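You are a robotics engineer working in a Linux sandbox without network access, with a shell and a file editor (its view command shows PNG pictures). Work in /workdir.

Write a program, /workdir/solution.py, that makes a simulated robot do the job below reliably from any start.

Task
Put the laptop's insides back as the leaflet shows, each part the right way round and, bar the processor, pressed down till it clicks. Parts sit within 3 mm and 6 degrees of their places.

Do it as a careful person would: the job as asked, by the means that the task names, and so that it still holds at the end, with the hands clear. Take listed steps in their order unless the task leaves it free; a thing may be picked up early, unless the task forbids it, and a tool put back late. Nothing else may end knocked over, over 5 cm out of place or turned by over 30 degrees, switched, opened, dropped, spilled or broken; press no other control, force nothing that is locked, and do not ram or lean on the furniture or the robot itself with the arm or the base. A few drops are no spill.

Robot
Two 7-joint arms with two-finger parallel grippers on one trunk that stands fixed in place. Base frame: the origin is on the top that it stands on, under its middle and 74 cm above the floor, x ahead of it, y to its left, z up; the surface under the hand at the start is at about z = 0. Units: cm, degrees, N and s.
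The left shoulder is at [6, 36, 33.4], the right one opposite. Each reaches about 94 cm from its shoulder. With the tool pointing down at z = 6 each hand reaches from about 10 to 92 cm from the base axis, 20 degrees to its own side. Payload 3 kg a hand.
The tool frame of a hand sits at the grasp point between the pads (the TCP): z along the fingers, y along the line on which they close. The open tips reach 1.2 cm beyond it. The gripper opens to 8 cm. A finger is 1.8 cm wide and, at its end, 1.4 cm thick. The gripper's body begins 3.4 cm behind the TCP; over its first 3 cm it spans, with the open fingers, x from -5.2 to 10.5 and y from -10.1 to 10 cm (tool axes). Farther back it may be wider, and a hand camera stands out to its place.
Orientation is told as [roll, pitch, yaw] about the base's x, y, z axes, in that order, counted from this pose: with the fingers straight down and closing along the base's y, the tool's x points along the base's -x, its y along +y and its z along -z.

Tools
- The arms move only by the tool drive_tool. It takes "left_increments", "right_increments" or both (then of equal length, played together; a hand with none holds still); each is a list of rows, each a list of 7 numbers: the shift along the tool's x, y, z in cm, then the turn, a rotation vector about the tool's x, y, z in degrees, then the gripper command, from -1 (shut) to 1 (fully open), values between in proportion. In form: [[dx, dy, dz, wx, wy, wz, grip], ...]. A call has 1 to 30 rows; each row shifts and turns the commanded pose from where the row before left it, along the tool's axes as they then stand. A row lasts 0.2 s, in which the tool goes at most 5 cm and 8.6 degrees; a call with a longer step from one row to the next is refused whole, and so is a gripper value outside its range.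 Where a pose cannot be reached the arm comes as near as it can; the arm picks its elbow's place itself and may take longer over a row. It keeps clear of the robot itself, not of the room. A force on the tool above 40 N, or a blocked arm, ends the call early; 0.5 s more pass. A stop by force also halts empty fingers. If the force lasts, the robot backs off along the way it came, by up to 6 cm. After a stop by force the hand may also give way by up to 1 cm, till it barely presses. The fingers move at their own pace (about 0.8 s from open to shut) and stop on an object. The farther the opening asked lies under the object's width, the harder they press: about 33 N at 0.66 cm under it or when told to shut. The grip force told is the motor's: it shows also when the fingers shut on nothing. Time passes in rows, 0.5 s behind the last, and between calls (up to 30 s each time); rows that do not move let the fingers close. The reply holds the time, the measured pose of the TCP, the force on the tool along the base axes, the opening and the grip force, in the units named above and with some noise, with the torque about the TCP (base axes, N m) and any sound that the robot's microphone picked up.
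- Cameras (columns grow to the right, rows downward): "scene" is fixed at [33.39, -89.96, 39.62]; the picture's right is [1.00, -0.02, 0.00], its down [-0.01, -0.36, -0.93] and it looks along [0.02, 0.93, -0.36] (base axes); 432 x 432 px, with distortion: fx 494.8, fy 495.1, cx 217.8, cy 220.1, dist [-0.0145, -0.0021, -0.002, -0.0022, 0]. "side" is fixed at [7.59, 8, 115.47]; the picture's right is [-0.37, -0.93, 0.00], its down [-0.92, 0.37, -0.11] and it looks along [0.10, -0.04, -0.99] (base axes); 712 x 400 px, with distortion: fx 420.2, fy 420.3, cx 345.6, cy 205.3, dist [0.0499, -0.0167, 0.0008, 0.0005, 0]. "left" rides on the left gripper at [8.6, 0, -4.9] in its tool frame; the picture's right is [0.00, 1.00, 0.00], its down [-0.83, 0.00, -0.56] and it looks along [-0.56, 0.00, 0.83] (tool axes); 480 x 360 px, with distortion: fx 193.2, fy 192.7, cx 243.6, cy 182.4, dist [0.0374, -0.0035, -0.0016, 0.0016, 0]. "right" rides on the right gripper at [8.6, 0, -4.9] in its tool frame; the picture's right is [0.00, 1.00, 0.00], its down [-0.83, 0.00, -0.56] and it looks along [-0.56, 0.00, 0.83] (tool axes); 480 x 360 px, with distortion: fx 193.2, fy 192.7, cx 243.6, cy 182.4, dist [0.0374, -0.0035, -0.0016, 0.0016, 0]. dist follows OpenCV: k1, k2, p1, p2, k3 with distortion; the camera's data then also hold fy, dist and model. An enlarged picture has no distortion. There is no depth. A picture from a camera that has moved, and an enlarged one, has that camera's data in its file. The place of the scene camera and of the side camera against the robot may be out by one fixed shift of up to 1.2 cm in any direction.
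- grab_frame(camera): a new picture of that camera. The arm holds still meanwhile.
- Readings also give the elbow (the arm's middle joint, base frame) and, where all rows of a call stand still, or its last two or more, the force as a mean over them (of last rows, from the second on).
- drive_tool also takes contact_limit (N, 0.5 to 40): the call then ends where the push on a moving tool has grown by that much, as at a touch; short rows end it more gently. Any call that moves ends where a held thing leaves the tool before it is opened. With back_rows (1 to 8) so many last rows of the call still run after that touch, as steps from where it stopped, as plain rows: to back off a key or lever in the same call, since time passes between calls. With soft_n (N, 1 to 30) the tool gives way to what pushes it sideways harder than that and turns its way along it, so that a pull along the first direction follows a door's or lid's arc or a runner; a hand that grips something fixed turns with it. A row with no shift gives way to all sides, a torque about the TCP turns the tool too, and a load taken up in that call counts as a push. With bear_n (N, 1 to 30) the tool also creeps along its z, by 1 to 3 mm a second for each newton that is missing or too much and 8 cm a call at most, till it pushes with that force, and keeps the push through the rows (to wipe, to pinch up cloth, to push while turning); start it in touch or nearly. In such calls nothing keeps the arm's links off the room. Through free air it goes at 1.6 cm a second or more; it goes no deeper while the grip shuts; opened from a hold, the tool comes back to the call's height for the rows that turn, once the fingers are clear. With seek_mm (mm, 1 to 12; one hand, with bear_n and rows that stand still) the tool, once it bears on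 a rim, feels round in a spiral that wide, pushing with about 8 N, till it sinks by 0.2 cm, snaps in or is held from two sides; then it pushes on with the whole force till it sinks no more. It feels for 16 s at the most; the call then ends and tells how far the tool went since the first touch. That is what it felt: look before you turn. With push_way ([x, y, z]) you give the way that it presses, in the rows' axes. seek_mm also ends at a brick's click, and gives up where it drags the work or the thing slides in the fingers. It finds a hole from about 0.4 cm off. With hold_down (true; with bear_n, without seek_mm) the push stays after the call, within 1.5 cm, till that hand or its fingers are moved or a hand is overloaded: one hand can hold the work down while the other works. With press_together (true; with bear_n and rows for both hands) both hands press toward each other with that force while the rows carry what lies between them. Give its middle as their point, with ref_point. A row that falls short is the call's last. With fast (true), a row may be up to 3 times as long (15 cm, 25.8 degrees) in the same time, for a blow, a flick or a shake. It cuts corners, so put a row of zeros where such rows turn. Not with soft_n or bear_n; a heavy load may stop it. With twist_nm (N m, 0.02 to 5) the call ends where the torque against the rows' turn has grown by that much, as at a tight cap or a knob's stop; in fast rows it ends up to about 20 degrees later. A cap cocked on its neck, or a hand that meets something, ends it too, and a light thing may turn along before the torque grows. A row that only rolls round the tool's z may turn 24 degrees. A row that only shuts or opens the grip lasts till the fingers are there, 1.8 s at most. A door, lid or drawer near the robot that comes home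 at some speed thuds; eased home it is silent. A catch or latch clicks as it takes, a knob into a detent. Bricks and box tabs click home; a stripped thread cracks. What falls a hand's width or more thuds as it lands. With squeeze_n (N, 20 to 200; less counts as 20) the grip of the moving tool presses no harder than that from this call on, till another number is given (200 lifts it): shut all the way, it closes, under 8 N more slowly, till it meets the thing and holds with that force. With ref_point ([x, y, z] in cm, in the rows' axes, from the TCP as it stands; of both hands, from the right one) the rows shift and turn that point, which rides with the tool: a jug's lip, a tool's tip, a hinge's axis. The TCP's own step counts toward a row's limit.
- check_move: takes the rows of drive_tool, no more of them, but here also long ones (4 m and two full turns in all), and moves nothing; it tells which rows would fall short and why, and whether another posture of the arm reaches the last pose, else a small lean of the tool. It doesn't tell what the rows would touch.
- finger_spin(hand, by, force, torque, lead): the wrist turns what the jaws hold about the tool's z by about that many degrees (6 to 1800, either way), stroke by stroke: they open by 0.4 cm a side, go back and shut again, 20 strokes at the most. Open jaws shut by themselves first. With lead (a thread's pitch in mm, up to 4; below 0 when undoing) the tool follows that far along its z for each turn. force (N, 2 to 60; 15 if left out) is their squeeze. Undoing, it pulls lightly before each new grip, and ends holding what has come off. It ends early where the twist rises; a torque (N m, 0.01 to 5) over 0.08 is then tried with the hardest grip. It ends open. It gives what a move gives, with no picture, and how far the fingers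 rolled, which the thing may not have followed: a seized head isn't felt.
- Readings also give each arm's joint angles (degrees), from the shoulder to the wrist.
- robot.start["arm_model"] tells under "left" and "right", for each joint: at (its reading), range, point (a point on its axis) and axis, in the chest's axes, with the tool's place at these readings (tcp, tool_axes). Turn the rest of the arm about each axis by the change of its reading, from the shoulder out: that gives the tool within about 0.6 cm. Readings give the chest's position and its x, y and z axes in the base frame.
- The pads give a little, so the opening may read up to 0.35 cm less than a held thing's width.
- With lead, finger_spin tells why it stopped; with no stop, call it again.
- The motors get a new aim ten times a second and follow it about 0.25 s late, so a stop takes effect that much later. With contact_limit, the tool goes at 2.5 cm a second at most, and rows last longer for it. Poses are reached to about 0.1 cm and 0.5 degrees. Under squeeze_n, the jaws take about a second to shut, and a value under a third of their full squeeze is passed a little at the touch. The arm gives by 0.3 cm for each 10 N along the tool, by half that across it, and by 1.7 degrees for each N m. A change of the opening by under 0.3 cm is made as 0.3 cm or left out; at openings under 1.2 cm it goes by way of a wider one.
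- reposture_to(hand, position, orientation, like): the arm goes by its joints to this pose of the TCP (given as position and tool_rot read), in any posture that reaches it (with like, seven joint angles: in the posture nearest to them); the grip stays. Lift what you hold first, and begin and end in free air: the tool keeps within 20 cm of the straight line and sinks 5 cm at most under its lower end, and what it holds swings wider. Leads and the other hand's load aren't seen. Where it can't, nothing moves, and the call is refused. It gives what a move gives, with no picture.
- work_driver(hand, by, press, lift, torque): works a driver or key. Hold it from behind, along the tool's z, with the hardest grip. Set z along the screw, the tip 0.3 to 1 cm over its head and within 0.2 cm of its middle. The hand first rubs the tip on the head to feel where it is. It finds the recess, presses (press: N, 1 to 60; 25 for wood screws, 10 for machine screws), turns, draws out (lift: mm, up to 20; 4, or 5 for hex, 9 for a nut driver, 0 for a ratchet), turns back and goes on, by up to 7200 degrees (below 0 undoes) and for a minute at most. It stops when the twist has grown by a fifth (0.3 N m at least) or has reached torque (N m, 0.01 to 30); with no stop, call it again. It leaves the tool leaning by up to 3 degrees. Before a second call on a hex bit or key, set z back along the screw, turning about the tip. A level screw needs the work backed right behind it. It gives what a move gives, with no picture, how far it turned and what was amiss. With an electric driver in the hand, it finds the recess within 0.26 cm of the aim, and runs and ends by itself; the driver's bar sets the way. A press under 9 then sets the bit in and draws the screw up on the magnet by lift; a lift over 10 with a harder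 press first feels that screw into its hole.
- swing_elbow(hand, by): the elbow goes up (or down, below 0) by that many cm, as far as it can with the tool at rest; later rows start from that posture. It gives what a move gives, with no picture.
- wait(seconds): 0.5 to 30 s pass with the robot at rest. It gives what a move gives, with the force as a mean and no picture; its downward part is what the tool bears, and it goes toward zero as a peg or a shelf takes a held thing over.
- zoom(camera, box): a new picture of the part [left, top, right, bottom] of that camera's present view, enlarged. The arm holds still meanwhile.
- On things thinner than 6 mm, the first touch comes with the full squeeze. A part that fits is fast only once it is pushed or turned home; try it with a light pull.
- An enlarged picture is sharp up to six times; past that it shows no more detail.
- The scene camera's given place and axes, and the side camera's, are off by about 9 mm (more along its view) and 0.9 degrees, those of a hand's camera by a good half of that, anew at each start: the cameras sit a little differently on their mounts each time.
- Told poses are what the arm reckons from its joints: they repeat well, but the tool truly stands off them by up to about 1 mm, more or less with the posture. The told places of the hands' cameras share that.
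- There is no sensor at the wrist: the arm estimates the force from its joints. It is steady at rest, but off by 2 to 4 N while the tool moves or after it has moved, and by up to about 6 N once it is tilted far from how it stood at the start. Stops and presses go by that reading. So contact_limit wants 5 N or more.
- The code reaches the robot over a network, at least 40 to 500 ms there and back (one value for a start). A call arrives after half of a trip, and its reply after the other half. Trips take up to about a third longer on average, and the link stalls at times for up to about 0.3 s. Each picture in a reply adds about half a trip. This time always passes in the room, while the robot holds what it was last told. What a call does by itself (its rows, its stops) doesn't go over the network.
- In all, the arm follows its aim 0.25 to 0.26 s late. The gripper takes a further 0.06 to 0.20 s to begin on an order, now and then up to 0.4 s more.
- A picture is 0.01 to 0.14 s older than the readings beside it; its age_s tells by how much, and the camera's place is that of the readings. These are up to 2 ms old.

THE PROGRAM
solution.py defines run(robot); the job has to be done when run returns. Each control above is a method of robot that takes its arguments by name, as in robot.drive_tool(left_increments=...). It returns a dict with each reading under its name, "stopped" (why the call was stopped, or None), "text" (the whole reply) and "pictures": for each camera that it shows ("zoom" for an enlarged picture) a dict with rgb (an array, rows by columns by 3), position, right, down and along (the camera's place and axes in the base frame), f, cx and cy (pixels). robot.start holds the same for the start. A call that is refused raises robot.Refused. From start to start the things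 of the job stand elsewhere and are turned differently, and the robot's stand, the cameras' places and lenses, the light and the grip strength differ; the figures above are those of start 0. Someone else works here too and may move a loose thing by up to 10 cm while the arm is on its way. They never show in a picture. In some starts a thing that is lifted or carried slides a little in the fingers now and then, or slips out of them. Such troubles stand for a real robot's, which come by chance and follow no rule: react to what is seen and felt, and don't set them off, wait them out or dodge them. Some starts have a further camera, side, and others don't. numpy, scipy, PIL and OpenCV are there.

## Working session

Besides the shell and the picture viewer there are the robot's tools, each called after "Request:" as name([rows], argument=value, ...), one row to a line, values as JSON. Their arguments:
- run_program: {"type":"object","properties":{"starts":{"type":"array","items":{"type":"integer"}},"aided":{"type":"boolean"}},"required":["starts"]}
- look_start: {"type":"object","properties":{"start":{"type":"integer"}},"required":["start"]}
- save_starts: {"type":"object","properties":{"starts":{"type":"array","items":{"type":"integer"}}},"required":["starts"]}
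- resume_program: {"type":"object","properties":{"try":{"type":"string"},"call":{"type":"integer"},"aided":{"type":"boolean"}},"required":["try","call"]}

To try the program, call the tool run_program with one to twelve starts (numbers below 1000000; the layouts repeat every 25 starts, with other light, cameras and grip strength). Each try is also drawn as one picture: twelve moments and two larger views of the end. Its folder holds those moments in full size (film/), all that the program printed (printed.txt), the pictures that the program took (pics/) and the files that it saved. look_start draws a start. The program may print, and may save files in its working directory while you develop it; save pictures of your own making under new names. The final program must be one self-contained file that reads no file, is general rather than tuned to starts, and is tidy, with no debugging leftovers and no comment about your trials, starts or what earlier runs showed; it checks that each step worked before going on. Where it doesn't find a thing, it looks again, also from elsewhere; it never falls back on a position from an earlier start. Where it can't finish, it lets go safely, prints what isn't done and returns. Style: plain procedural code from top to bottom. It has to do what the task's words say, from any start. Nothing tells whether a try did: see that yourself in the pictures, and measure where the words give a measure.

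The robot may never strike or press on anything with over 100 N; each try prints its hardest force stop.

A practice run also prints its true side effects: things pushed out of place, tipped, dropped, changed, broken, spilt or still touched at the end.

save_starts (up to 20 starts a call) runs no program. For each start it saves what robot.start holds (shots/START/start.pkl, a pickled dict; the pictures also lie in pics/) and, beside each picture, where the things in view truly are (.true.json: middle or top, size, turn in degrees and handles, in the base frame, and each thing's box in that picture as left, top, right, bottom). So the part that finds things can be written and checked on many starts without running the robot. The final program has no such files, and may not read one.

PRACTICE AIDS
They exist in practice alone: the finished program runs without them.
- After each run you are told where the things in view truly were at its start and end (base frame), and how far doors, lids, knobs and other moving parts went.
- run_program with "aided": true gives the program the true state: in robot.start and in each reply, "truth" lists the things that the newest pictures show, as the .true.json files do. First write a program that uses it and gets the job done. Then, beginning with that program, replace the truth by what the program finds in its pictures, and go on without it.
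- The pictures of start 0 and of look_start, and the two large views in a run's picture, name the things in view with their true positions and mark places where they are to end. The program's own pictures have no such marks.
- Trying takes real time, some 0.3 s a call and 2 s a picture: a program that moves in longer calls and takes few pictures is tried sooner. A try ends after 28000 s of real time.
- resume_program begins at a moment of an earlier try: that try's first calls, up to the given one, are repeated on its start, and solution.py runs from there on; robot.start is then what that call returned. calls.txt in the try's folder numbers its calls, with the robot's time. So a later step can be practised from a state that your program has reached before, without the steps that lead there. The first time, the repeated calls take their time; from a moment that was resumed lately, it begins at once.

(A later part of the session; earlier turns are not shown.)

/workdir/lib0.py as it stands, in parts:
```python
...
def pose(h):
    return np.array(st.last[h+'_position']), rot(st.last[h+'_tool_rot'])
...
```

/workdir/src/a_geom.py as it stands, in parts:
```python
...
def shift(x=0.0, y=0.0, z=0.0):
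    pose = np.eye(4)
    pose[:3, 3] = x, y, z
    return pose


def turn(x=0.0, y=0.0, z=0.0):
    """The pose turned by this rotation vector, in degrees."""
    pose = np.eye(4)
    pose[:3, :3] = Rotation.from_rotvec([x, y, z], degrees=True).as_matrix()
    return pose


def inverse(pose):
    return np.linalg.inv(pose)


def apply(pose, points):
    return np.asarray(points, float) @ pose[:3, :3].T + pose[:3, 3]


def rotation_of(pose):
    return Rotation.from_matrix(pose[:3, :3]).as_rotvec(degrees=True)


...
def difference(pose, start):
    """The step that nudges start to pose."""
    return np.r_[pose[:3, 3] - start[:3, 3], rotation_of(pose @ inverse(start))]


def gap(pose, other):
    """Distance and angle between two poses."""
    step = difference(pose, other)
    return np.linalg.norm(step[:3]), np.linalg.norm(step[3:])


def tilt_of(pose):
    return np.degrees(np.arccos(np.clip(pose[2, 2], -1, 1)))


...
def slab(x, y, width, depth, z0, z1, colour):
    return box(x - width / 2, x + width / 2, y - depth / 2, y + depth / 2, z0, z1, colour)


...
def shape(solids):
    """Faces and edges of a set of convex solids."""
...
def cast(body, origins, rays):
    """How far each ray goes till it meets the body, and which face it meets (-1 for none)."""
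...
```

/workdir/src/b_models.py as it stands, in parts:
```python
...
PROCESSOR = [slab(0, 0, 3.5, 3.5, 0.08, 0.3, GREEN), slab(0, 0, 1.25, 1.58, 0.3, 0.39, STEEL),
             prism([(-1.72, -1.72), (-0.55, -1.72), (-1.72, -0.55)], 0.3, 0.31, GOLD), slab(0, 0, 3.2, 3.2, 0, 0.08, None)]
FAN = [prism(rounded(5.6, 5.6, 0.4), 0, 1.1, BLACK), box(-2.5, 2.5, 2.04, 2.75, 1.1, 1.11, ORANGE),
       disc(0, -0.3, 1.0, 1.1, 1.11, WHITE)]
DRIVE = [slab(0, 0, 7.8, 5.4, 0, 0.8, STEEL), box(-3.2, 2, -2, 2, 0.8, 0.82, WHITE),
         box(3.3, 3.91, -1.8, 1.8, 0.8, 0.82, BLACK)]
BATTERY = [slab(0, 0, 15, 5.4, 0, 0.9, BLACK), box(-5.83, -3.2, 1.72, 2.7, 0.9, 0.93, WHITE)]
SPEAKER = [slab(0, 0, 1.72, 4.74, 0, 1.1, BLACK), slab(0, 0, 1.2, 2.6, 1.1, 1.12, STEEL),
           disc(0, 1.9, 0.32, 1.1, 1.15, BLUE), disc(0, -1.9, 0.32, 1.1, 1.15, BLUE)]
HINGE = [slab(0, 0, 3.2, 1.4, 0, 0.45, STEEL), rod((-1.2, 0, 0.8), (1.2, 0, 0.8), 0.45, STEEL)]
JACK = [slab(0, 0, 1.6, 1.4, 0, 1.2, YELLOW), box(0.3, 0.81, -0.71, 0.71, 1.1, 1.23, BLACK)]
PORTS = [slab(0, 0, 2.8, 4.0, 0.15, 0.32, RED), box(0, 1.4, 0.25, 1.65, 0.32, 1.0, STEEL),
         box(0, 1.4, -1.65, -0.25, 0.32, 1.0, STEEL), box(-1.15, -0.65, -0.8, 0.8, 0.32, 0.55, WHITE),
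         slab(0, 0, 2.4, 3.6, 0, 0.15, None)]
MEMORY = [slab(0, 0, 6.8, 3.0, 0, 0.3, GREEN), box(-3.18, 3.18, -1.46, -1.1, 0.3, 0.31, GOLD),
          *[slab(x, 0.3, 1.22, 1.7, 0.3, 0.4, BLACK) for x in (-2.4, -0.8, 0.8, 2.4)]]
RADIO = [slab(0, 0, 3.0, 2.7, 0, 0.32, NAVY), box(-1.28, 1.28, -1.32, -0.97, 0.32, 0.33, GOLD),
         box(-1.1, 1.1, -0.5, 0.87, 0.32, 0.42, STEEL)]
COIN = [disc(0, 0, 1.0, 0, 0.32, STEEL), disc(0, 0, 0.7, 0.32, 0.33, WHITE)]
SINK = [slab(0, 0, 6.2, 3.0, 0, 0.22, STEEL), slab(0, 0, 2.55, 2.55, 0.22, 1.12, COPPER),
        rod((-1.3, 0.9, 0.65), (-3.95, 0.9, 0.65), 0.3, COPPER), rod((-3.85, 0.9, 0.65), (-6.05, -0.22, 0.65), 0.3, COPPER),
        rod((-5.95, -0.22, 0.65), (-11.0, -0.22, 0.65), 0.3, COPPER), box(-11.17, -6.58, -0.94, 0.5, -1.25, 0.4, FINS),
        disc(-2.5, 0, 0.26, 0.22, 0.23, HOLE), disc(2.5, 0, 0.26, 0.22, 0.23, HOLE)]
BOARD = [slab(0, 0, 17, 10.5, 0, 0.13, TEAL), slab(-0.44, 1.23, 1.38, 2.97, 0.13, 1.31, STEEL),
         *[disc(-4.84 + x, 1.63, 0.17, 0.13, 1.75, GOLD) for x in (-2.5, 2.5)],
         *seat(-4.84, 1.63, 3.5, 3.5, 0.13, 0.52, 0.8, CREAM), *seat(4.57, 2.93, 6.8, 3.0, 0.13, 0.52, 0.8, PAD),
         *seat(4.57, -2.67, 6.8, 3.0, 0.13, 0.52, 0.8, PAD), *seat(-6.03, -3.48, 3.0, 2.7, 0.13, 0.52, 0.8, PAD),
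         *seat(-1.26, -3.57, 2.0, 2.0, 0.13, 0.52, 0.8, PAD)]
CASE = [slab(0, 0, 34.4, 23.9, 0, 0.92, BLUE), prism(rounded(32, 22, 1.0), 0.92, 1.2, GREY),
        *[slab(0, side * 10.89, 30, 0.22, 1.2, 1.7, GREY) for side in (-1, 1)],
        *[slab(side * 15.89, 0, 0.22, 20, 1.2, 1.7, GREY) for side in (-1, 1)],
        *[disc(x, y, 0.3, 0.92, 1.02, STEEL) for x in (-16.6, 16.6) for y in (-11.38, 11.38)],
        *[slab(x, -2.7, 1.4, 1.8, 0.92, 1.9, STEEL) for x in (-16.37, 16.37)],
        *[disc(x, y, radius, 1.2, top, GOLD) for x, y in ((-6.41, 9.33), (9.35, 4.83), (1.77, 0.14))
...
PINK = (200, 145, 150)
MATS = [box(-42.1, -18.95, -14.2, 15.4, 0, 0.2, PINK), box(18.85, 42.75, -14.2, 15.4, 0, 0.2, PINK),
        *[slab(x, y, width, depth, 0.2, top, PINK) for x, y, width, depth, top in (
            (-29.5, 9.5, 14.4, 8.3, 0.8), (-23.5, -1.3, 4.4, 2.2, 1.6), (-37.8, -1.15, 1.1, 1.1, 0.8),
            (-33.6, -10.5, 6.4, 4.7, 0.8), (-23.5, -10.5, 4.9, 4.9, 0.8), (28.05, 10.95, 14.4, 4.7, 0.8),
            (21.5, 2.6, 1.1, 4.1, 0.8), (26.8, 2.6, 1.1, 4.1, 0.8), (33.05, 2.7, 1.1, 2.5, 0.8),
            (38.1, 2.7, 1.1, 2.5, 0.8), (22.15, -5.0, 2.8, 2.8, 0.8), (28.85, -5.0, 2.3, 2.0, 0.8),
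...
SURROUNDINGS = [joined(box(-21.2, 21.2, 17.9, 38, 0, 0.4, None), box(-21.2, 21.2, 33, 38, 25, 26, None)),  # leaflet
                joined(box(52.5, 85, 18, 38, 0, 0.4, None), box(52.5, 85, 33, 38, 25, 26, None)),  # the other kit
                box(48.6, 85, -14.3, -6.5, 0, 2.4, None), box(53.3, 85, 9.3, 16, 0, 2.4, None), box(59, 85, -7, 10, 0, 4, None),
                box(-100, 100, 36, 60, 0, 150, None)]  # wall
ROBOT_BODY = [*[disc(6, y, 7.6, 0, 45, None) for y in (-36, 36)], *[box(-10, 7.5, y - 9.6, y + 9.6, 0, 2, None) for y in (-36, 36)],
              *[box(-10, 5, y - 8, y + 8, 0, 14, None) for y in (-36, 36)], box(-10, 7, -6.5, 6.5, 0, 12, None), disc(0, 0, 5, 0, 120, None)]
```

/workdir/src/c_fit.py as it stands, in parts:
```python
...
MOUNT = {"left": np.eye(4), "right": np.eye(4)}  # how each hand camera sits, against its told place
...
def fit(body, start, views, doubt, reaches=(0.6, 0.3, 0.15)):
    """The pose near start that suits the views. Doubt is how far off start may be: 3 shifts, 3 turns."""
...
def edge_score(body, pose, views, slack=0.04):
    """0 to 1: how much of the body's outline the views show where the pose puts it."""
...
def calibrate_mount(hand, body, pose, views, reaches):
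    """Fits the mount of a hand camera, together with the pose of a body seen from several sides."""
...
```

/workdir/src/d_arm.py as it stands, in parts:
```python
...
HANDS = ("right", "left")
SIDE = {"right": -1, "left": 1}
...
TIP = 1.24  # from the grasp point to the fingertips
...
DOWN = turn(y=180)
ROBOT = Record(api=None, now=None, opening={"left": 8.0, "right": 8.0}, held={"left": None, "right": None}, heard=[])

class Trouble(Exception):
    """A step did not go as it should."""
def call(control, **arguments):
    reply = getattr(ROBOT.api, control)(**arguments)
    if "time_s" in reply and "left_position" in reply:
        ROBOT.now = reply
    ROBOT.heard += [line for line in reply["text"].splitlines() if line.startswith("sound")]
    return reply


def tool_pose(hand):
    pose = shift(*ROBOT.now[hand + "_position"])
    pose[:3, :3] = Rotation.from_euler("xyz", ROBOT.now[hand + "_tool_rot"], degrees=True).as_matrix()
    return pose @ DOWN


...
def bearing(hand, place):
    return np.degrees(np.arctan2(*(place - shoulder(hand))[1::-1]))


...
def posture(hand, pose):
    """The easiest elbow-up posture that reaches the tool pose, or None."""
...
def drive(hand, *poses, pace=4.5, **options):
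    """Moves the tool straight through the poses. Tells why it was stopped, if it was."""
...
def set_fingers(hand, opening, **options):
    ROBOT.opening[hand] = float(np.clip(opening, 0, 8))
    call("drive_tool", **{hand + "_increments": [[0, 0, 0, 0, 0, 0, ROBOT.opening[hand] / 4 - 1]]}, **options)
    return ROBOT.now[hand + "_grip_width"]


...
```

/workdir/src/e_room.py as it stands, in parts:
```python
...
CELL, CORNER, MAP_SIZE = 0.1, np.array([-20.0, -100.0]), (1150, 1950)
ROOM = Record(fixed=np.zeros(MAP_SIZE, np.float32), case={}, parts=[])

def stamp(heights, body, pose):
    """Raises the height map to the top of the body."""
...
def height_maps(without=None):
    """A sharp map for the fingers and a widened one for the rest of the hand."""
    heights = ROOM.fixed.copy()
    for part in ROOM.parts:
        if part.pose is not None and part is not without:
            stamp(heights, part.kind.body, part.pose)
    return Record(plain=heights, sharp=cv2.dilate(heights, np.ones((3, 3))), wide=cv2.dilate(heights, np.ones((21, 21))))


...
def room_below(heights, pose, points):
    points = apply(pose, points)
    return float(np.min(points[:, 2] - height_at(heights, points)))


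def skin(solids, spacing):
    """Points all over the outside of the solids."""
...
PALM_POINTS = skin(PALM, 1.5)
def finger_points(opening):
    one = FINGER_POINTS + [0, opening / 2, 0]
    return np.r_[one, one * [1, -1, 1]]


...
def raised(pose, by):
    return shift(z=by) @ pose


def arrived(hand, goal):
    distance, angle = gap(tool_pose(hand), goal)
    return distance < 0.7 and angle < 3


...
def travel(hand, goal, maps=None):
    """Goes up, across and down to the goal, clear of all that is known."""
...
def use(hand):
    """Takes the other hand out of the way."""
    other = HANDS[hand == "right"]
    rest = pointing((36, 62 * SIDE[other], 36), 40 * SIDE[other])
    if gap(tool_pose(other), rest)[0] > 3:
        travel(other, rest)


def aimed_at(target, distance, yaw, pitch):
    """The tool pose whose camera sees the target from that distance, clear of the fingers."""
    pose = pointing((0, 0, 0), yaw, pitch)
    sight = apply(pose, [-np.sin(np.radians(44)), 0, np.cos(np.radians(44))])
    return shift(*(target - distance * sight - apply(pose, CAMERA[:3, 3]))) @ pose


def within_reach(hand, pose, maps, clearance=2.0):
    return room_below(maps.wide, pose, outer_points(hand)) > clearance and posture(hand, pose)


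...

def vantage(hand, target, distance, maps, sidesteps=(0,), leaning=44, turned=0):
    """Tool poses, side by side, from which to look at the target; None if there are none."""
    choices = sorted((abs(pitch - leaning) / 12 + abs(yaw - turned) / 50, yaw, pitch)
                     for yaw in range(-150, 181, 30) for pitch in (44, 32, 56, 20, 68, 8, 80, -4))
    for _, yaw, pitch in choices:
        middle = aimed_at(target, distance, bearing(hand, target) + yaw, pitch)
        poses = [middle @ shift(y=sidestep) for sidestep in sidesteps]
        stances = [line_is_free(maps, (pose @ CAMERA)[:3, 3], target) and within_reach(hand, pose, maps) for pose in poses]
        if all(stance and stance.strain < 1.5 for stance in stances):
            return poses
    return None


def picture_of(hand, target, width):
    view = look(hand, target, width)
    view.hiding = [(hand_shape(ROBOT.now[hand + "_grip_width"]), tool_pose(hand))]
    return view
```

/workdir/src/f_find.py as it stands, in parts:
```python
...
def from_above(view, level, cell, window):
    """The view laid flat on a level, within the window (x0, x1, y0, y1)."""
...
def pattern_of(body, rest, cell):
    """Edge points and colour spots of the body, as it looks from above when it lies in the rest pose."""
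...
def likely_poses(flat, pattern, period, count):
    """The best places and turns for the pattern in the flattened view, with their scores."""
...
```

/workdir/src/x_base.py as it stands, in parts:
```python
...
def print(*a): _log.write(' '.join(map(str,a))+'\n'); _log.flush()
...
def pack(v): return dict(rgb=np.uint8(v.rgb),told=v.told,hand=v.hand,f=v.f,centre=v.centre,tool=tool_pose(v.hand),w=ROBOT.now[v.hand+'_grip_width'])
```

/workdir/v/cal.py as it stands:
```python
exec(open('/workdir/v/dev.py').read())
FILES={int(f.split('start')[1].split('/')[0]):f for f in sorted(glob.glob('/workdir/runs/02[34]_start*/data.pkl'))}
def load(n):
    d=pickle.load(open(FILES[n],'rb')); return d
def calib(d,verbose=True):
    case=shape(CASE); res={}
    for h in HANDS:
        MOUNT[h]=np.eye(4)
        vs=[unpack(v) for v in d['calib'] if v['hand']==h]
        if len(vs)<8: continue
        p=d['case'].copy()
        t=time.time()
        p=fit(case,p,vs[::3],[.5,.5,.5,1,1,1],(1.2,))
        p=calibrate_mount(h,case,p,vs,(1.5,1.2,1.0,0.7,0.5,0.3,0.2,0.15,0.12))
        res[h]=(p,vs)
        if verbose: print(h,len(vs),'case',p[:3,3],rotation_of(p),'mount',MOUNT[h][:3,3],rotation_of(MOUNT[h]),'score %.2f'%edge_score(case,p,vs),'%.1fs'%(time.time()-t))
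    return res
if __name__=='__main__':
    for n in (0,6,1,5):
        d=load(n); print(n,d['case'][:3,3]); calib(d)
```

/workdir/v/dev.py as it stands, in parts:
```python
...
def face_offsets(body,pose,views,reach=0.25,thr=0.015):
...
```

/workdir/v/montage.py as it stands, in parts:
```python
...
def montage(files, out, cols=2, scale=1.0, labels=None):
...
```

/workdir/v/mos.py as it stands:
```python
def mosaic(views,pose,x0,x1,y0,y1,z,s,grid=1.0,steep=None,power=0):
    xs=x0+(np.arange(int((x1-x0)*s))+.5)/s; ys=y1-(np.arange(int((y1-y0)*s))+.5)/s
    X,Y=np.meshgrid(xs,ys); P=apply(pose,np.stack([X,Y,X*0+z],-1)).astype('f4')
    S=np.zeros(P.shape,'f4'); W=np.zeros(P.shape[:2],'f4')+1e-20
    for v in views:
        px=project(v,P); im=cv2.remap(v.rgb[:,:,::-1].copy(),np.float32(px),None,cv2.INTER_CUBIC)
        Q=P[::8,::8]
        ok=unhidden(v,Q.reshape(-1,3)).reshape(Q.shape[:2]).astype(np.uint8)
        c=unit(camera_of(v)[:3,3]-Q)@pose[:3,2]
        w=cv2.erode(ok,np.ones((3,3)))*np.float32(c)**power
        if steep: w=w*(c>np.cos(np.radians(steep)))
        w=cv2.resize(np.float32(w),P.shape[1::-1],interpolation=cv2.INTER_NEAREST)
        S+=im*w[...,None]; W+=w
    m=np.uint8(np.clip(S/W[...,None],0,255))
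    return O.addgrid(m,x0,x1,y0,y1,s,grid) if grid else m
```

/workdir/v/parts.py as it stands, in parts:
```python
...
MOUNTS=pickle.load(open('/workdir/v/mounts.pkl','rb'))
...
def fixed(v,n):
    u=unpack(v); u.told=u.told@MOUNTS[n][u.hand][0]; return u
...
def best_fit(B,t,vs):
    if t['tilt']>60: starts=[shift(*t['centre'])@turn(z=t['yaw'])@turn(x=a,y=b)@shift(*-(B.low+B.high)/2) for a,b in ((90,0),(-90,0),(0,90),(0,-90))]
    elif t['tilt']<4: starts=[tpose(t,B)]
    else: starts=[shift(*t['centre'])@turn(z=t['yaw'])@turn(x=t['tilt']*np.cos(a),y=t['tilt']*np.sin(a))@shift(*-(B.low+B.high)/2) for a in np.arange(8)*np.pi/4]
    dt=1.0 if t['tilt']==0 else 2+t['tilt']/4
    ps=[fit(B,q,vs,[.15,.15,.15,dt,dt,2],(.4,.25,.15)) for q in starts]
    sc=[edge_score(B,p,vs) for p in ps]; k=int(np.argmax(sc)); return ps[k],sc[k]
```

```bash
cd /workdir; python3 - <<'P'
s=open('src/e_room.py').read()
s=s.replace("sight = apply(pose, [-np.sin(np.radians(44)), 0, np.cos(np.radians(44))])","sight = apply(pose, [-np.sin(np.radians(28)), 0, np.cos(np.radians(28))])")
s=s.replace("leaning=44","leaning=28").replace("(44, 32, 56, 20, 68, 8, 80, -4)","(28, 16, 40, 4, 52, -8, 64, -20)")
s=s.replace('''        if part.pose is not None and part is not without:
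            stamp(heights, part.kind.body, part.pose)
    return Record(plain=heights, sharp=cv2.dilate(heights, np.ones((3, 3))), wide=cv2.dilate(heights, np.ones((21, 21))))''','''        if part.pose is not None and part is not without:
            stamp(heights, part.kind.body, part.pose)
    return Record(plain=heights, **{name: cv2.dilate(heights, np.ones((cells, cells)))
                                    for name, cells in (("sharp", 3), ("roomy", 7), ("wide", 21))})''')
s=s.replace('"""A sharp map for the fingers and a widened one for the rest of the hand."""','"""The heights of all that is known: as they are, and widened by margins."""')
open('src/e_room.py','w').write(s)
P
cat > src/g_parts.py <<'P'
# ---------------------------------------------------------------- the parts, in the order of the leaflet

def kind_of_part(name, solids, period, handles, base, *seats):
    """Period is the turn after which it looks the same; handles are the solids to grip it by."""
    body = shape(solids)
    return Record(name=name, body=body, period=period, handles=handles, base=base, seats=[shift(*seat) for seat in seats],
                  points=skin(solids, 1.0), size=float(np.max(body.high - body.low)), middle=(body.low + body.high) / 2)


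KINDS = [kind_of_part("main board", BOARD, 360, [1], "case", (1.47, 4.75, 1.5)),
         kind_of_part("processor", PROCESSOR, 360, [0], "board", (-4.84, 1.63, 0.52)),
         kind_of_part("cooling fan", FAN, 360, [0], "case", (-12.2, 2.0, 1.28)),
         kind_of_part("heat sink", SINK, 360, [1, 5], "board", (-4.84, 1.63, 0.91)),
         kind_of_part("coin cell", COIN, 30, [0], "board", (-1.26, -3.57, 0.52)),
         kind_of_part("radio card", RADIO, 360, [0], "board", (-6.03, -3.48, 0.52)),
         kind_of_part("memory stick", MEMORY, 360, [0], "board", (4.57, 2.93, 0.52), (4.57, -2.67, 0.52)),
         kind_of_part("lid hinge", HINGE, 180, [1, 0], "case", (-12.6, 9.38, 1.28), (13.15, 9.38, 1.28)),
         kind_of_part("port board", PORTS, 360, [0, 1, 2], "case", (13.95, 0.8, 1.28)),
         kind_of_part("power jack", JACK, 360, [0], "case", (14.55, 5.58, 1.28)),
         kind_of_part("flat battery", BATTERY, 360, [0], "case", (4.48, -6.29, 1.28)),
         kind_of_part("hard drive", DRIVE, 360, [0], "case", (-8.12, -6.29, 1.28)),
         kind_of_part("speaker", SPEAKER, 180, [0], "case", (-14.29, -6.78, 1.28), (14.26, -6.78, 1.28))]
KIND = {kind.name: kind for kind in KINDS}
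BASES = {"case": shape(CASE), "board": KIND["main board"].body}


def new_part(kind, seat):
    return Record(kind=kind, name=kind.name, seat=seat, pose=None, in_hand=None, seated=False)


def part_named(name):
    return next(part for part in ROOM.parts if part.name == name)


def middle_of(part):
    return apply(part.pose, part.kind.middle)


def base_pose(hand, part):
    """The pose of the case or the board that takes the part, as this hand knows it."""
    return ROOM.case[hand] if part.kind.base == "case" else ROOM.case[hand] @ ROOM.board


def doubt_about(pose, frame, sizes):
    """Covariance of a pose that may have shifted along and turned about the frame's axes by those sizes."""
    axes = frame[:3, :3]
    lever = np.radians(np.cross(axes.T, pose[:3, 3] - frame[:3, 3])).T
    slopes = np.block([[axes, lever], [np.zeros((3, 3)), axes]]) * sizes
    return slopes @ slopes.T
P
cat > src/h_grasp.py <<'P'
# ---------------------------------------------------------------- choosing a grip

def both_fingers(*openings):
    return np.concatenate([finger_points(opening) for opening in openings])


def grips_on(part):
    """All ways to grip the part as it lies. A grip's frame stands on top of the handle, with y across it."""
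    body = part.kind.body
    upright = np.abs(part.pose[2, :3]).argmax()
    up = np.eye(3)[upright] * np.sign(part.pose[2, upright])
    for rank, handle in enumerate(part.kind.handles):
        corners = body.solids[handle][0]
        middle, size = (corners.max(0) + corners.min(0)) / 2, np.ptp(corners, axis=0)
        for across in np.r_[np.eye(3), -np.eye(3)]:
            width, length = size @ np.abs(across), size @ np.abs(np.cross(across, up))
            if across @ up != 0 or width > 7.2:
                continue
            frame = shift(*(middle + up * size[upright] / 2))
            frame[:3, :3] = np.c_[np.cross(across, up), across, up]
            offsets = [offset for offset in (0, 0.5, -0.5, 1.2, -1.2, 2.4, -2.4, 4, -4) if abs(offset) < max(length / 2 - 0.6, 0.1)]
            for offset in offsets:
                for pitch in (0, 12, -12, 24, -24, 35, 45):
                    yield Record(frame=frame @ shift(x=offset), width=width, height=size[upright], pitch=pitch,
                                 cost=0.5 * rank + abs(offset) / length ** 0.5 + abs(pitch) / 25)


def tool_on(grip, depth):
    """The tool's pose in the part's frame when the fingers reach that deep below the top of the handle."""
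    tips = shift(-np.clip(grip.pitch / 50, -0.6, 0.6), 0, 0.75 * abs(np.sin(np.radians(grip.pitch))) - depth)
    return grip.frame @ tips @ turn(y=grip.pitch) @ DOWN @ shift(z=-TIP)


def depth_on_part(part, grip):
    """How deep the fingers can go before they meet the rest of the part."""
    points = apply(tool_on(grip, -3), both_fingers(grip.width + 0.2, grip.width + 0.9))
    points = points[np.argsort(points @ grip.frame[:3, 2])[:len(points) // 3]]
    return min(cast(part.kind.body, points, -grip.frame[:3, 2])[0].min() - 3.08, grip.height + 0.15, 1.1)


def depth_in_room(grip, pose, depth, heights, maps, spread):
    """How deep, up to depth, the fingers can go when the part is at the pose and they open by the spread."""
    fingers = both_fingers(grip.width + 0.1, grip.width + spread)
    for _ in range(4):
        tool = pose @ tool_on(grip, depth)
        room = min(room_below(heights, tool, fingers), room_below(maps.wide, tool, PALM_POINTS) - 0.3)
        if room > 0.02:
            return depth
        depth += room - 0.04
        if depth < -1:
            break
    return -1.0


def strain_at(hand, tool):
    stances = [posture(hand, pose) for pose in (tool, raised(tool, 5))]
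    return max(stance.strain for stance in stances) if all(stances) else np.inf


def ways_to_pick(part, maps):
    """The grips that have room for the fingers, with their depth and the fingers' spread."""
    found = []
    for grip in grips_on(part):
        limit = depth_on_part(part, grip)
        good = min(grip.height - 0.06, 0.5)
        choices = []
        for heights, spread, cost in ((maps.roomy, 0.9, 0.0), (maps.sharp, 0.7, 0.6), (maps.sharp, 0.4, 1.2)):
            depth = depth_in_room(grip, part.pose, limit, heights, maps, spread)
            way_in = [part.pose @ tool_on(grip, depth - lift) for lift in (0.5, 1, 2, 3)]
            if depth > 0.55 * good and all(room_below(heights, tool, both_fingers(grip.width + spread)) > 0 for tool in way_in):
                choices.append((cost + 5 * max(0, 1 - depth / good), depth, spread))
                if depth >= good:
                    break
        if choices:
            cost, grip.depth, grip.spread = min(choices)
            grip.cost, grip.good = grip.cost + cost, good
            found.append(grip)
    return found


def way_to_put(hand, part, grip, pose, maps, most_drop):
    """The plan to take the part by this grip and bring it to the pose, or None."""
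    free = depth_in_room(grip, pose, grip.depth, maps.sharp, maps, 0.5)
    depth = min(grip.depth, max(free, grip.good))
    drop = max(0, depth - free)
    if drop > most_drop:
        return None
    tool = tool_on(grip, depth)
    strain = strain_at(hand, part.pose @ tool) + strain_at(hand, pose @ tool)
    cramped = depth_in_room(grip, pose, depth, maps.roomy, maps, 0.5) < depth - drop - 0.05
    cost = grip.cost + strain + 4 * drop + 0.8 * (drop > 0) + 0.4 * cramped + 0.5 * (hand != ROBOT.busy)
    return Record(hand=hand, grip=grip, tool=tool, depth=depth, drop=drop, goal=pose, cost=cost) if strain < 5 else None


def cheapest(plans):
    return min(filter(None, plans), key=lambda plan: plan.cost, default=None)


def plan_to_seat(part, grips, maps):
    """The best plan that brings the part straight to its seat, or None."""
    if tilt_of(part.pose) > 45:
        return None
    plans = []
    for hand in HANDS:
        for yaw in range(0, 360, part.kind.period):
            seat = base_pose(hand, part) @ part.seat @ turn(z=yaw)
            plans += [way_to_put(hand, part, grip, seat, maps, 0.4) for grip in sorted(grips, key=lambda grip: grip.cost)[:40]]
    return cheapest(plans)
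P
python3 - <<'P'
s=open('/workdir/src/d_arm.py').read()
s=s.replace('ROBOT = Record(api=None, now=None, opening','ROBOT = Record(api=None, now=None, busy=None, opening')
open('/workdir/src/d_arm.py','w').write(s)
s=open('/workdir/src/e_room.py').read()
s=s.replace('''    other = HANDS[hand == "right"]
''','''    ROBOT.busy, other = hand, HANDS[hand == "right"]
''').replace("case={}, parts=[])","case={}, board=None, parts=[])")
open('/workdir/src/e_room.py','w').write(s)
P
cat > /tmp/a.py <<'P'
exec(open('/workdir/v/parts.py').read())
n=int(sys.argv[1]); d=load(n)
stamp(ROOM.fixed,shape(ROBOT_BODY),np.eye(4))
F=shift(*MOUNTS[n]['left'][1][:2,3])@turn(z=-90); ROOM.case={h:F for h in HANDS}; ROOM.board=KINDS[0].seats[0]
stamp(ROOM.fixed,shape(CASE+MATS+SURROUNDINGS),F@shift(y=0))
for k in KINDS:
    cs=[(t,[fixed(v,n) for v in vs]) for t,vs in d['close'] if t['name']==k.name and vs]
    for seat,(t,vs) in zip(k.seats,cs):
        p=new_part(k,seat); p.pose=best_fit(k.body,t,vs)[0]; ROOM.parts.append(p)
for p in ROOM.parts:
    t=time.time(); maps=height_maps(p); g=ways_to_pick(p,maps); t1=time.time(); pl=plan_to_seat(p,g,maps)
    print(p.name,p.pose[:3,3],'tilt %.0f'%tilt_of(p.pose),len(g),'%.1f %.1f s'%(t1-t,time.time()-t1),pl and (pl.hand,'w',round(pl.grip.width,2),'at',pl.grip.frame[:3,3],'pitch',pl.grip.pitch,'depth %.2f drop %.2f cost %.1f'%(pl.depth,pl.drop,pl.cost),pl.grip.spread))
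    p.pose=base_pose('left',p)@p.seat
P
python3 /tmp/a.py 0
```

```text
main board [55.34 33.02  0.44] tilt 3 4 0.4 0.0 s ('left', 'w', np.float64(2.97), 'at', array([-0.44,  1.23,  1.31]), 'pitch', 24, 'depth 1.10 drop 0.00 cost 1.7', 0.9)
processor [23.   -0.16  0.65] tilt 13 21 0.2 0.0 s None
cooling fan [24.33 42.99  0.56] tilt 7 100 0.3 0.2 s None
heat sink [32.93 49.69  0.53] tilt 6 139 0.4 0.2 s ('left', 'w', np.float64(2.55), 'at', array([0.  , 0.  , 1.12]), 'pitch', 0, 'depth 0.82 drop 0.00 cost 1.7', 0.9)
radio card [ 31.45 -25.08   0.82] tilt 1 70 0.2 0.2 s ('left', 'w', np.float64(2.7), 'at', array([0.  , 0.  , 0.32]), 'pitch', -12, 'depth 0.28 drop 0.00 cost 1.5', 0.9)
memory stick [ 24.61 -30.26   0.8 ] tilt 0 68 0.3 0.1 s ('left', 'w', np.float64(3.0), 'at', array([-0.5,  0. ,  0.3]), 'pitch', 0, 'depth 0.26 drop 0.00 cost 0.7', 0.9)
memory stick [ 24.64 -20.06   0.78] tilt 0 140 0.3 0.2 s ('left', 'w', np.float64(3.0), 'at', array([-0.5,  0. ,  0.3]), 'pitch', 0, 'depth 0.26 drop 0.00 cost 0.8', 0.9)
lid hinge [ 29.05 -22.09   0.32] tilt 0 96 0.2 0.3 s ('left', 'w', np.float64(2.4), 'at', array([0.  , 0.  , 1.25]), 'pitch', 0, 'depth 0.72 drop 0.00 cost 0.6', 0.9)
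port board [ 33.2  -31.77   0.84] tilt 15 86 0.4 0.2 s ('right', 'w', np.float64(1.4), 'at', array([0.7 , 0.95, 1.  ]), 'pitch', -12, 'depth 0.53 drop 0.00 cost 1.7', 0.9)
power jack [42.01 20.91  0.93] tilt 1 13 0.1 0.1 s ('right', 'w', np.float64(1.6), 'at', array([0. , 0. , 1.2]), 'pitch', 12, 'depth 0.62 drop 0.00 cost 1.1', 0.9)
flat battery [ 46.44 -33.08   0.64] tilt 4 125 0.2 0.2 s ('right', 'w', np.float64(5.4), 'at', array([0. , 0. , 0.9]), 'pitch', 0, 'depth 0.50 drop 0.06 cost 1.6', 0.9)
hard drive [11.93 21.63 -0.08] tilt 0 27 0.2 0.1 s ('right', 'w', np.float64(5.4), 'at', array([0. , 0. , 0.8]), 'pitch', 0, 'depth 0.50 drop 0.16 cost 2.0', 0.9)
speaker [ 38.9  -22.76   0.84] tilt 0 84 0.2 0.4 s ('right', 'w', np.float64(4.74), 'at', array([0. , 0. , 1.1]), 'pitch', 0, 'depth 0.64 drop 0.00 cost 0.9', 0.9)
speaker [ 37.66 -19.47   0.28] tilt 0 84 0.2 0.4 s ('left', 'w', np.float64(4.74), 'at', array([0. , 0. , 1.1]), 'pitch', 0, 'depth 0.64 drop 0.00 cost 0.6', 0.9)
```

```bash
cd /workdir; cat > /tmp/a.py <<'P'
exec(open('/workdir/v/parts.py').read())
M=shape(MATS); sets=[]
for n in (0,6,1,10,12,21,5):
    d=load(n)
    for h in HANDS:
        vs=[fixed(v,n) for v in d['survey'] if v['hand']==h]+[fixed(v,n) for t,u in d['close'] for v in u if v['hand']==h]
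        F=MOUNTS[n][h][1]; F=shift(*F[:3,3])@turn(z=-90)
        sets.append((F@shift(y=-0.2),vs))
face_offsets(M,sets,None,0.5,thr=9)
ims=[]
for n,x0,x1 in ((1,17,46),(12,-46,-17)):
    d=load(n); h='right' if x0>0 else 'left'; F=shift(*MOUNTS[n][h][1][:3,3])@turn(z=-90)
    ims.append(mosaic([fixed(v,n) for v in d['survey']],F,x0,x1,-17,18,0.8,26,grid=2,power=40))
montage(ims[::-1],'v/m1.png',2)
P
python3 /tmp/a.py
```

```text
  0 [-30.5   0.6   0.1] x0=-42.44 x1=-18.82 y0=-14.05 y1=15.41 z0=-0.01 z1=0.11
  1 [30.8  0.6  0.1] x0=18.83 x1=42.76 y0=-14.04 y1=15.40 z0=0.05 z1=0.16
  2 [-29.5   9.5   0.5] x0=-36.69 x1=-22.35 y0=5.33 y1=13.86
  3 [-23.5  -1.3   0.9] x0=-25.66 x1=-21.32 y0=-2.29 y1=0.05 z0=1.18 z1=1.22
  4 [-37.8  -1.2   0.5] x0=-38.02 x1=-37.44 y0=-1.90 y1=-0.73
  5 [-33.6 -10.5   0.5] x0=-36.82 x1=-30.49 y0=-12.75 y1=-7.95 z0=0.37 z1=0.55
  6 [-23.5 -10.5   0.5] x0=-25.98 x1=-21.01 y0=-12.83 y1=-7.85 z0=0.16 z1=0.68
  7 [28.  11.   0.5] x0=20.83 x1=35.20 y0=8.80 y1=13.53 z0=0.18 z1=0.69
  8 [21.5  2.6  0.5] x0=20.91 x1=22.05 y0=0.59 y1=4.80 z0=0.17 z1=0.68
  9 [26.8  2.6  0.5] x0=26.20 x1=27.32 y0=0.62 y1=4.88 z0=0.23 z1=0.52
  10 [33.   2.7  0.5] x0=32.42 x1=33.54 y0=1.41 y1=4.07 z0=0.23 z1=0.73
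  11 [38.1  2.7  0.5] x0=37.43 x1=38.53 y0=1.38 y1=4.04 z0=0.21 z1=0.70
  12 [22.2 -5.   0.5] x0=20.74 x1=23.66 y0=-6.33 y1=-3.44 z0=0.40 z1=0.61
  13 [28.8 -5.   0.5] x0=27.67 x1=30.16 y0=-6.07 y1=-3.76 z0=0.32 z1=0.65
  14 [35.6 -5.   0.5] x0=34.34 x1=36.64 y0=-6.61 y1=-3.16 z0=0.34 z1=0.76
  15 [41.  -5.   0.5] x0=40.40 x1=41.76 y0=-5.50 y1=-4.21 z0=0.43 z1=0.47
  16 [ 23.9 -11.7   0.5] x0=20.56 x1=27.10 y0=-13.04 y1=-10.61
  17 [ 34.1 -11.7   0.5] x0=31.02 y0=-13.12
```

View /workdir/v/m1.png

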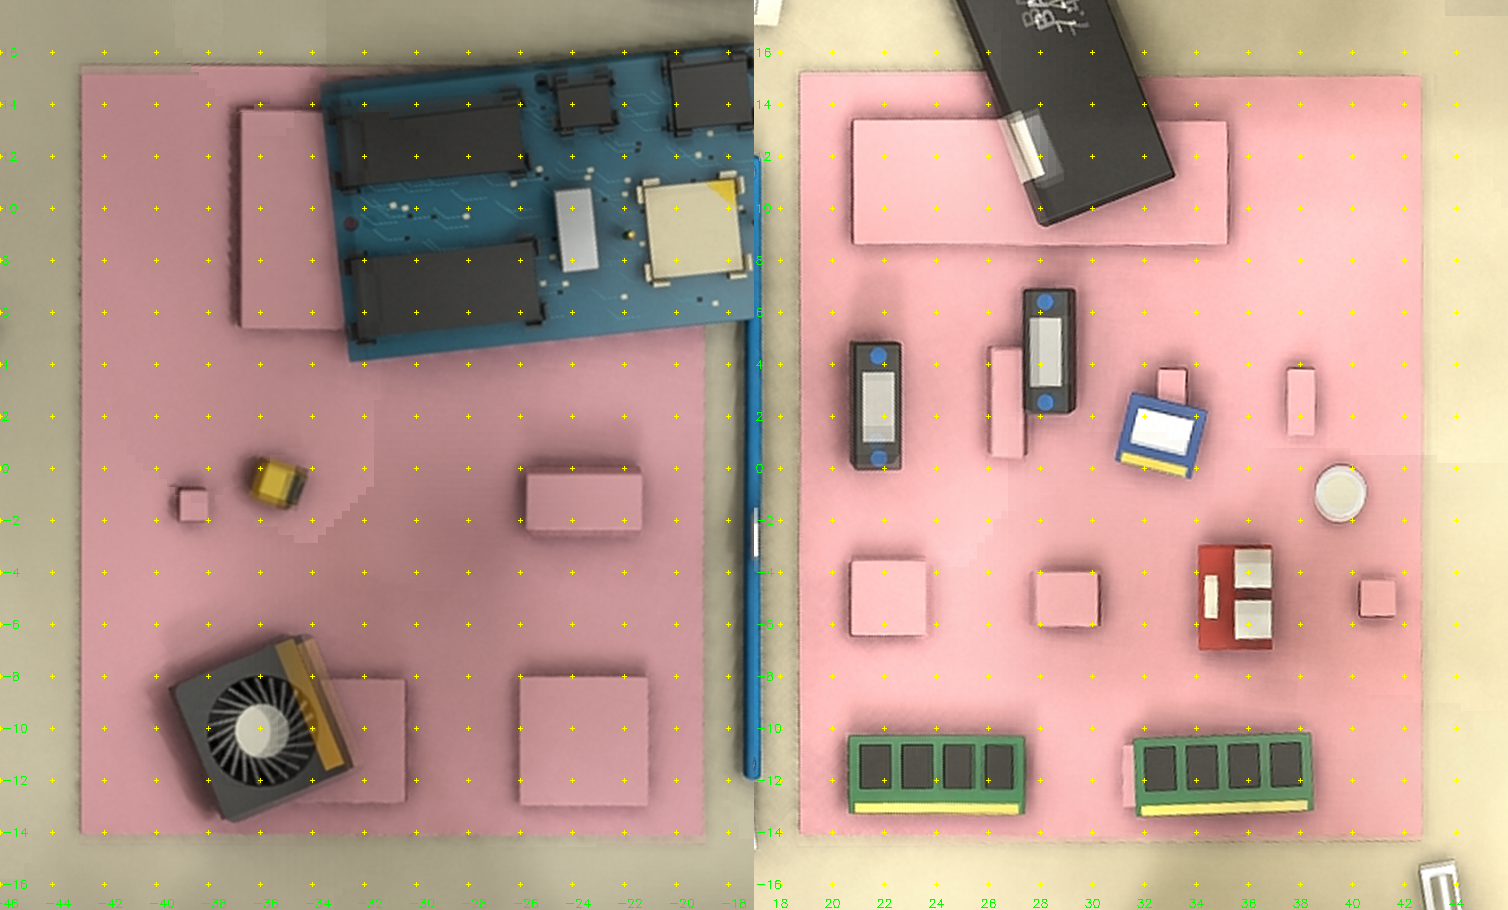

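```bash
cd /workdir; python3 - <<'P'
s=open('src/b_models.py').read()
a=s.index('MATS = '); b=s.index('SURROUNDINGS')
s=s[:a]+'''MATS = [slab(-30.8, 0.5, 24, 29.5, 0, 0.2, PINK), slab(30.8, 0.5, 24, 29.5, 0, 0.2, PINK),
        slab(-23.5, -1.3, 4.4, 2.3, 0.2, 1.6, PINK),
        *[slab(x, y, width, depth, 0.2, 0.8, PINK) for x, y, width, depth in (
            (-29.5, 9.4, 14.4, 8.5), (-38.6, -1.35, 1.1, 1.1), (-33.65, -10.55, 6.4, 4.8), (-23.5, -10.55, 5, 5),
            (28, 10.95, 14.4, 4.75), (21.5, 2.5, 1.15, 4.2), (26.75, 2.5, 1.15, 4.2), (33, 2.5, 1.1, 2.65),
            (38, 2.5, 1.1, 2.65), (22.2, -5.1, 2.9, 2.9), (28.95, -5.1, 2.45, 2.15), (35.5, -5.1, 2.25, 3.4),
            (41, -5.1, 1.35, 1.35), (23.9, -11.85, 6.2, 2.4), (34.1, -11.85, 6.2, 2.4))]]
'''+s[b:]
open('src/b_models.py','w').write(s)
s=open('src/h_grasp.py').read()
s=s.replace('''            grip.cost, grip.good = grip.cost + cost, good
            found.append(grip)
    return found
''','''            grip.cost, grip.least = grip.cost + cost, min(good, 0.36)
            found.append(grip)
    return found


def handy_grips(hand, part, grips, count):
    """The grips that suit this hand best."""
    costs = [grip.cost + strain_at(hand, part.pose @ tool_on(grip, grip.depth)) for grip in grips]
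    return [grips[index] for index in np.argsort(costs)[:count] if np.isfinite(costs[index])]
''').replace("max(free, grip.good)","max(free, grip.least)")
s=s.replace('''    for hand in HANDS:
        for yaw in range(0, 360, part.kind.period):
            seat = base_pose(hand, part) @ part.seat @ turn(z=yaw)
            plans += [way_to_put(hand, part, grip, seat, maps, 0.4) for grip in sorted(grips, key=lambda grip: grip.cost)[:40]]
''','''    for hand in HANDS:
        seats = [base_pose(hand, part) @ part.seat @ turn(z=yaw) for yaw in range(0, 360, part.kind.period)]
        plans += [way_to_put(hand, part, grip, seat, maps, 0.4) for grip in handy_grips(hand, part, grips, 30) for seat in seats]
''')
open('src/h_grasp.py','w').write(s)
P
cat > src/i_handle.py <<'P'
# ---------------------------------------------------------------- picking, placing and pressing

def settle(hand, goal):
    """Brings the tool exactly to the goal, making up for what the arm lags."""
    for _ in range(3):
        stopped = drive(hand, goal, pace=1.5)
        distance, angle = gap(tool_pose(hand), goal)
        if stopped or (distance < 0.04 and angle < 0.2):
            break
    if stopped or not arrived(hand, goal):
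        raise Trouble(f"the {hand} hand did not get to {goal[:3, 3].round()}: {stopped or 'it fell short'}")


def close_views(hand, target, size, maps, turned=0):
    """Two pictures of a place, taken side by side."""
    for distance in 13 + size / 2 + np.array([0, 5, 12]):
        poses = vantage(hand, target, distance, maps, (-0.3 * distance, 0.3 * distance), turned=turned)
        if poses:
            views = []
            for pose in poses:
                travel(hand, pose, maps)
                views.append(picture_of(hand, target, 1.3 * size + 5))
            return views
    return []


def refit_in_hand(hand, part, view, looseness):
    """Measures how the part sits between the fingers."""
    tool = tool_pose(hand)
    guess = tool @ part.in_hand
    doubt = doubt_about(guess, tool @ shift(z=1), np.array([0.15, 0.05, 0.1, 0.7, 2.5, 0.7]) * looseness)
    pose = fit(part.kind.body, guess, [view], doubt, (0.4, 0.25, 0.12, 0.08))
    print("   in hand", (inverse(tool) @ pose)[:3, 3] - part.in_hand[:3, 3], rotation_of(inverse(tool) @ pose @ inverse(part.in_hand)), "score %.2f" % edge_score(part.kind.body, pose, [view]))
    part.in_hand = inverse(tool) @ pose
    keep("inhand", part, pose, [view])


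def pick_up(part, plan):
    hand, grip = plan.hand, plan.grip
    use(hand)
    ROBOT.opening[hand] = grip.width + grip.spread
    travel(hand, part.pose @ tool_on(grip, plan.depth - 3.5))
    view = picture_of(hand, middle_of(part), 1.3 * part.kind.size + 3)
    pose = fit(part.kind.body, part.pose, [view], [0.1, 0.1, 0.05, 0.7, 0.7, 1], (0.3, 0.15, 0.1))
    print("   relook", difference(pose, part.pose), "score %.2f" % edge_score(part.kind.body, pose, [view]))
    keep("relook", part, pose, [view])
    part.pose = pose
    settle(hand, pose @ tool_on(grip, plan.depth - 0.8))
    goal = pose @ plan.tool
    stopped = drive(hand, goal, pace=0.2, contact_limit=6)
    print("   down", stopped, difference(tool_pose(hand), goal), ROBOT.now[hand + "_force"])
    width = set_fingers(hand, 0)
    print("   width", width, grip.width, difference(tool_pose(hand), goal), ROBOT.now[hand + "_force"], ROBOT.now["stopped"])
    if abs(width + 0.14 - grip.width) > 0.3:
        set_fingers(hand, grip.width + grip.spread)
        drive(hand, raised(tool_pose(hand), 4))
        raise Trouble(f"the {part.name} was not gripped as planned")
    part.in_hand = inverse(tool_pose(hand)) @ pose
    part.in_hand[1, 3] = inverse(plan.tool)[1, 3]
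    part.pose, ROBOT.held[hand] = None, part
    stopped = drive(hand, raised(tool_pose(hand), 1), raised(tool_pose(hand), 3.5), pace=1)
    print("   lifted", stopped, ROBOT.now[hand + "_grip_width"], ROBOT.now[hand + "_force"])
    refit_in_hand(hand, part, picture_of(hand, apply(tool_pose(hand) @ part.in_hand, part.kind.middle), 1.3 * part.kind.size + 2), 1)


def put_in_seat(part, plan):
    hand = plan.hand
    seat = plan.goal
    travel(hand, raised(seat @ inverse(part.in_hand), 3))
    refit_in_hand(hand, part, picture_of(hand, apply(tool_pose(hand) @ part.in_hand, part.kind.middle), 1.3 * part.kind.size + 2), 0.7)
    view = picture_of(hand, seat[:3, 3], part.kind.size + 9)
    view.hiding += [(part.kind.body, tool_pose(hand) @ part.in_hand)] + [(other.kind.body, other.pose) for other in ROOM.parts if other.seated and (other.name != "main board" or part.kind.base == "case")]
    base = base_pose(hand, part)
    found = fit(BASES[part.kind.base], base, [view], doubt_about(base, seat, np.array([0.1, 0.1, 0.04, 0.1, 0.1, 0.3])), (0.3, 0.15, 0.1))
    keep("base", Record(name=part.kind.base), found, [view])
    print("   seat moved", difference(found @ inverse(base) @ seat, seat), "score %.2f" % edge_score(BASES[part.kind.base], found, [view]))
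    seat = found @ inverse(base) @ seat
    goal = seat @ inverse(part.in_hand)
    settle(hand, raised(goal, 1.1))
    print("   above", difference(tool_pose(hand), goal), ROBOT.now[hand + "_force"])
    stopped = drive(hand, shift(z=plan.drop - 0.15 * (plan.drop == 0) - tool_pose(hand)[2, 3] + goal[2, 3]) @ tool_pose(hand), pace=0.1, contact_limit=6)
    print("   down", stopped, difference(tool_pose(hand), goal), ROBOT.now[hand + "_force"], ROBOT.heard)
    if plan.drop == 0 and part.name != "processor":
        for force in (10, 18, 28):
            reply = call("drive_tool", **{hand + "_increments": [[0, 0, 0, 0, 0, 0, -1]] * 6}, bear_n=force, push_way=list(-tool_pose(hand)[2, :3]))
            print("   bear", force, reply["stopped"], difference(tool_pose(hand), goal), ROBOT.now[hand + "_force"], "|", [l for l in reply["text"].splitlines() if not l.startswith(("left", "right", "chest", "time"))])
    set_fingers(hand, plan.grip.width + 0.5)
    print("   open", difference(tool_pose(hand), goal), ROBOT.now[hand + "_force"])
    ROBOT.held[hand], part.pose, part.seated = None, seat, True
    drive(hand, raised(tool_pose(hand), 4), pace=1.5)
    view = picture_of(hand, middle_of(part), 1.3 * part.kind.size + 3)
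    pose = fit(part.kind.body, seat, [view], [0.1, 0.1, 0.1, 1, 1, 1], (0.3, 0.15, 0.1))
    keep("after", part, pose, [view])
    print("   after", difference(pose, seat), "score %.2f" % edge_score(part.kind.body, pose, [view]), truth_of(part, pose))
P
cat > src/x_aided.py <<'P'
KEPT=[]
def keep(tag,part,pose,views): KEPT.append((tag,part.name,pose,[dict(pack(v),mount=MOUNT[v.hand]) for v in views]))
def truth_of(part,pose,hand=None):
    T=[t for t in call('zoom',camera=hand or ROBOT.busy,box=[0,0,480,360]).get('truth',[]) if t['name']==part.name]
    return min(T,key=lambda t:np.linalg.norm(t['centre']-pose[:3,3]),default=None)
def run(robot):
    ROBOT.api=robot; ROBOT.now=robot.start
    try: work(robot)
    finally: pickle.dump(KEPT,open('kept.pkl','wb'))
def setup(robot):
    stamp(ROOM.fixed,shape(ROBOT_BODY),np.eye(4))
    h='right'; use(h)
    c=np.array([36,-8,1.])
    travel(h,aimed_at(c,42,0,24)); v=picture_of(h,c,80)
    case=BASES['case']
    flat=from_above(v,1.2,0.4,(15,60,-45,30))
    cands=likely_poses(flat,pattern_of(case,np.eye(4),0.4),360,2)
    p=fit(case,cands[0][1],[v],[.5,.5,.5,1,1,1],(1.5,1.0,0.5))
    F=shift(*p[:2,3])@turn(z=-90)
    stamp(ROOM.fixed,shape(CASE+MATS+SURROUNDINGS),F)
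    maps=height_maps()
    for h in HANDS:
        use(h); vs=[]
        for yaw,pitch in [(-80,30),(-80,0),(0,4),(0,30),(80,30),(80,4)]:
            c=apply(F,[0,0,1.2]); g=aimed_at(c,22,bearing(h,c)-SIDE[h]*yaw,pitch)
            if not within_reach(h,g,maps): print('skip',h,yaw,pitch); continue
            travel(h,g,maps)
            for x in (-8,8): vs.append(picture_of(h,apply(F,[x,0,1.2]),26))
        q=fit(case,p,vs[::3],[.5,.5,.5,1,1,1],(1.2,))
        ROOM.case[h]=calibrate_mount(h,case,q,vs,(1.5,1.2,1.0,0.7,0.5,0.3,0.2,0.15,0.12,0.12,0.12))
        print(h,ROOM.case[h][:3,3],rotation_of(ROOM.case[h]),MOUNT[h][:3,3],rotation_of(MOUNT[h]),edge_score(case,ROOM.case[h],vs))
    ROOM.fixed[:]=0; stamp(ROOM.fixed,shape(ROBOT_BODY),np.eye(4))
    stamp(ROOM.fixed,shape(CASE+MATS+SURROUNDINGS),shift(*(ROOM.case['left'][:2,3]+ROOM.case['right'][:2,3])/2)@turn(z=-90))
    ROOM.board=KINDS[0].seats[0]
def work(robot):
    setup(robot)
    for k in KINDS:
        for seat,t in zip(k.seats,[t for t in robot.start['truth'] if t['name']==k.name]):
            p=new_part(k,seat); p.t=t; p.pose=shift(*t['centre'])@turn(z=t['yaw'])@shift(*-k.middle); ROOM.parts.append(p)
    for p in ROOM.parts:
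        print(p.name,ROBOT.now['time_s'],p.t)
        try:
            h='left' if p.pose[1,3]>2 else 'right'; use(h); ROBOT.opening[h]=8
            vs=close_views(h,middle_of(p),p.kind.size,height_maps())
            t=truth_of(p,p.pose) or p.t; B=p.kind.body
            starts=[shift(*t['centre'])@turn(z=t['yaw'])@turn(x=t['tilt']*np.cos(a),y=t['tilt']*np.sin(a))@shift(*-p.kind.middle) for a in np.arange(8 if t['tilt']>3 else 1)*np.pi/4]
            p.pose=max([fit(B,q,vs,[.2,.2,.2,3,3,2],(.4,.25,.15,.1)) for q in starts],key=lambda q:edge_score(B,q,vs))
            keep('close',p,p.pose,vs)
            print('   close',middle_of(p)-t['centre'],tilt_of(p.pose),edge_score(B,p.pose,vs))
            maps=height_maps(p); pl=plan_to_seat(p,ways_to_pick(p,maps),maps)
            print('   plan',pl and (pl.hand,'w %.2f'%pl.grip.width,pl.grip.frame[:3,3],'pitch',pl.grip.pitch,'depth %.2f drop %.2f cost %.1f'%(pl.depth,pl.drop,pl.cost),pl.grip.spread))
            if not pl: continue
            pick_up(p,pl); put_in_seat(p,pl)
        except Trouble as e:
            print('TROUBLE',e)
            if any(ROBOT.held.values()): return
    print('heard',ROBOT.heard)
P
v/build base aided
```

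```text
(no output)
```

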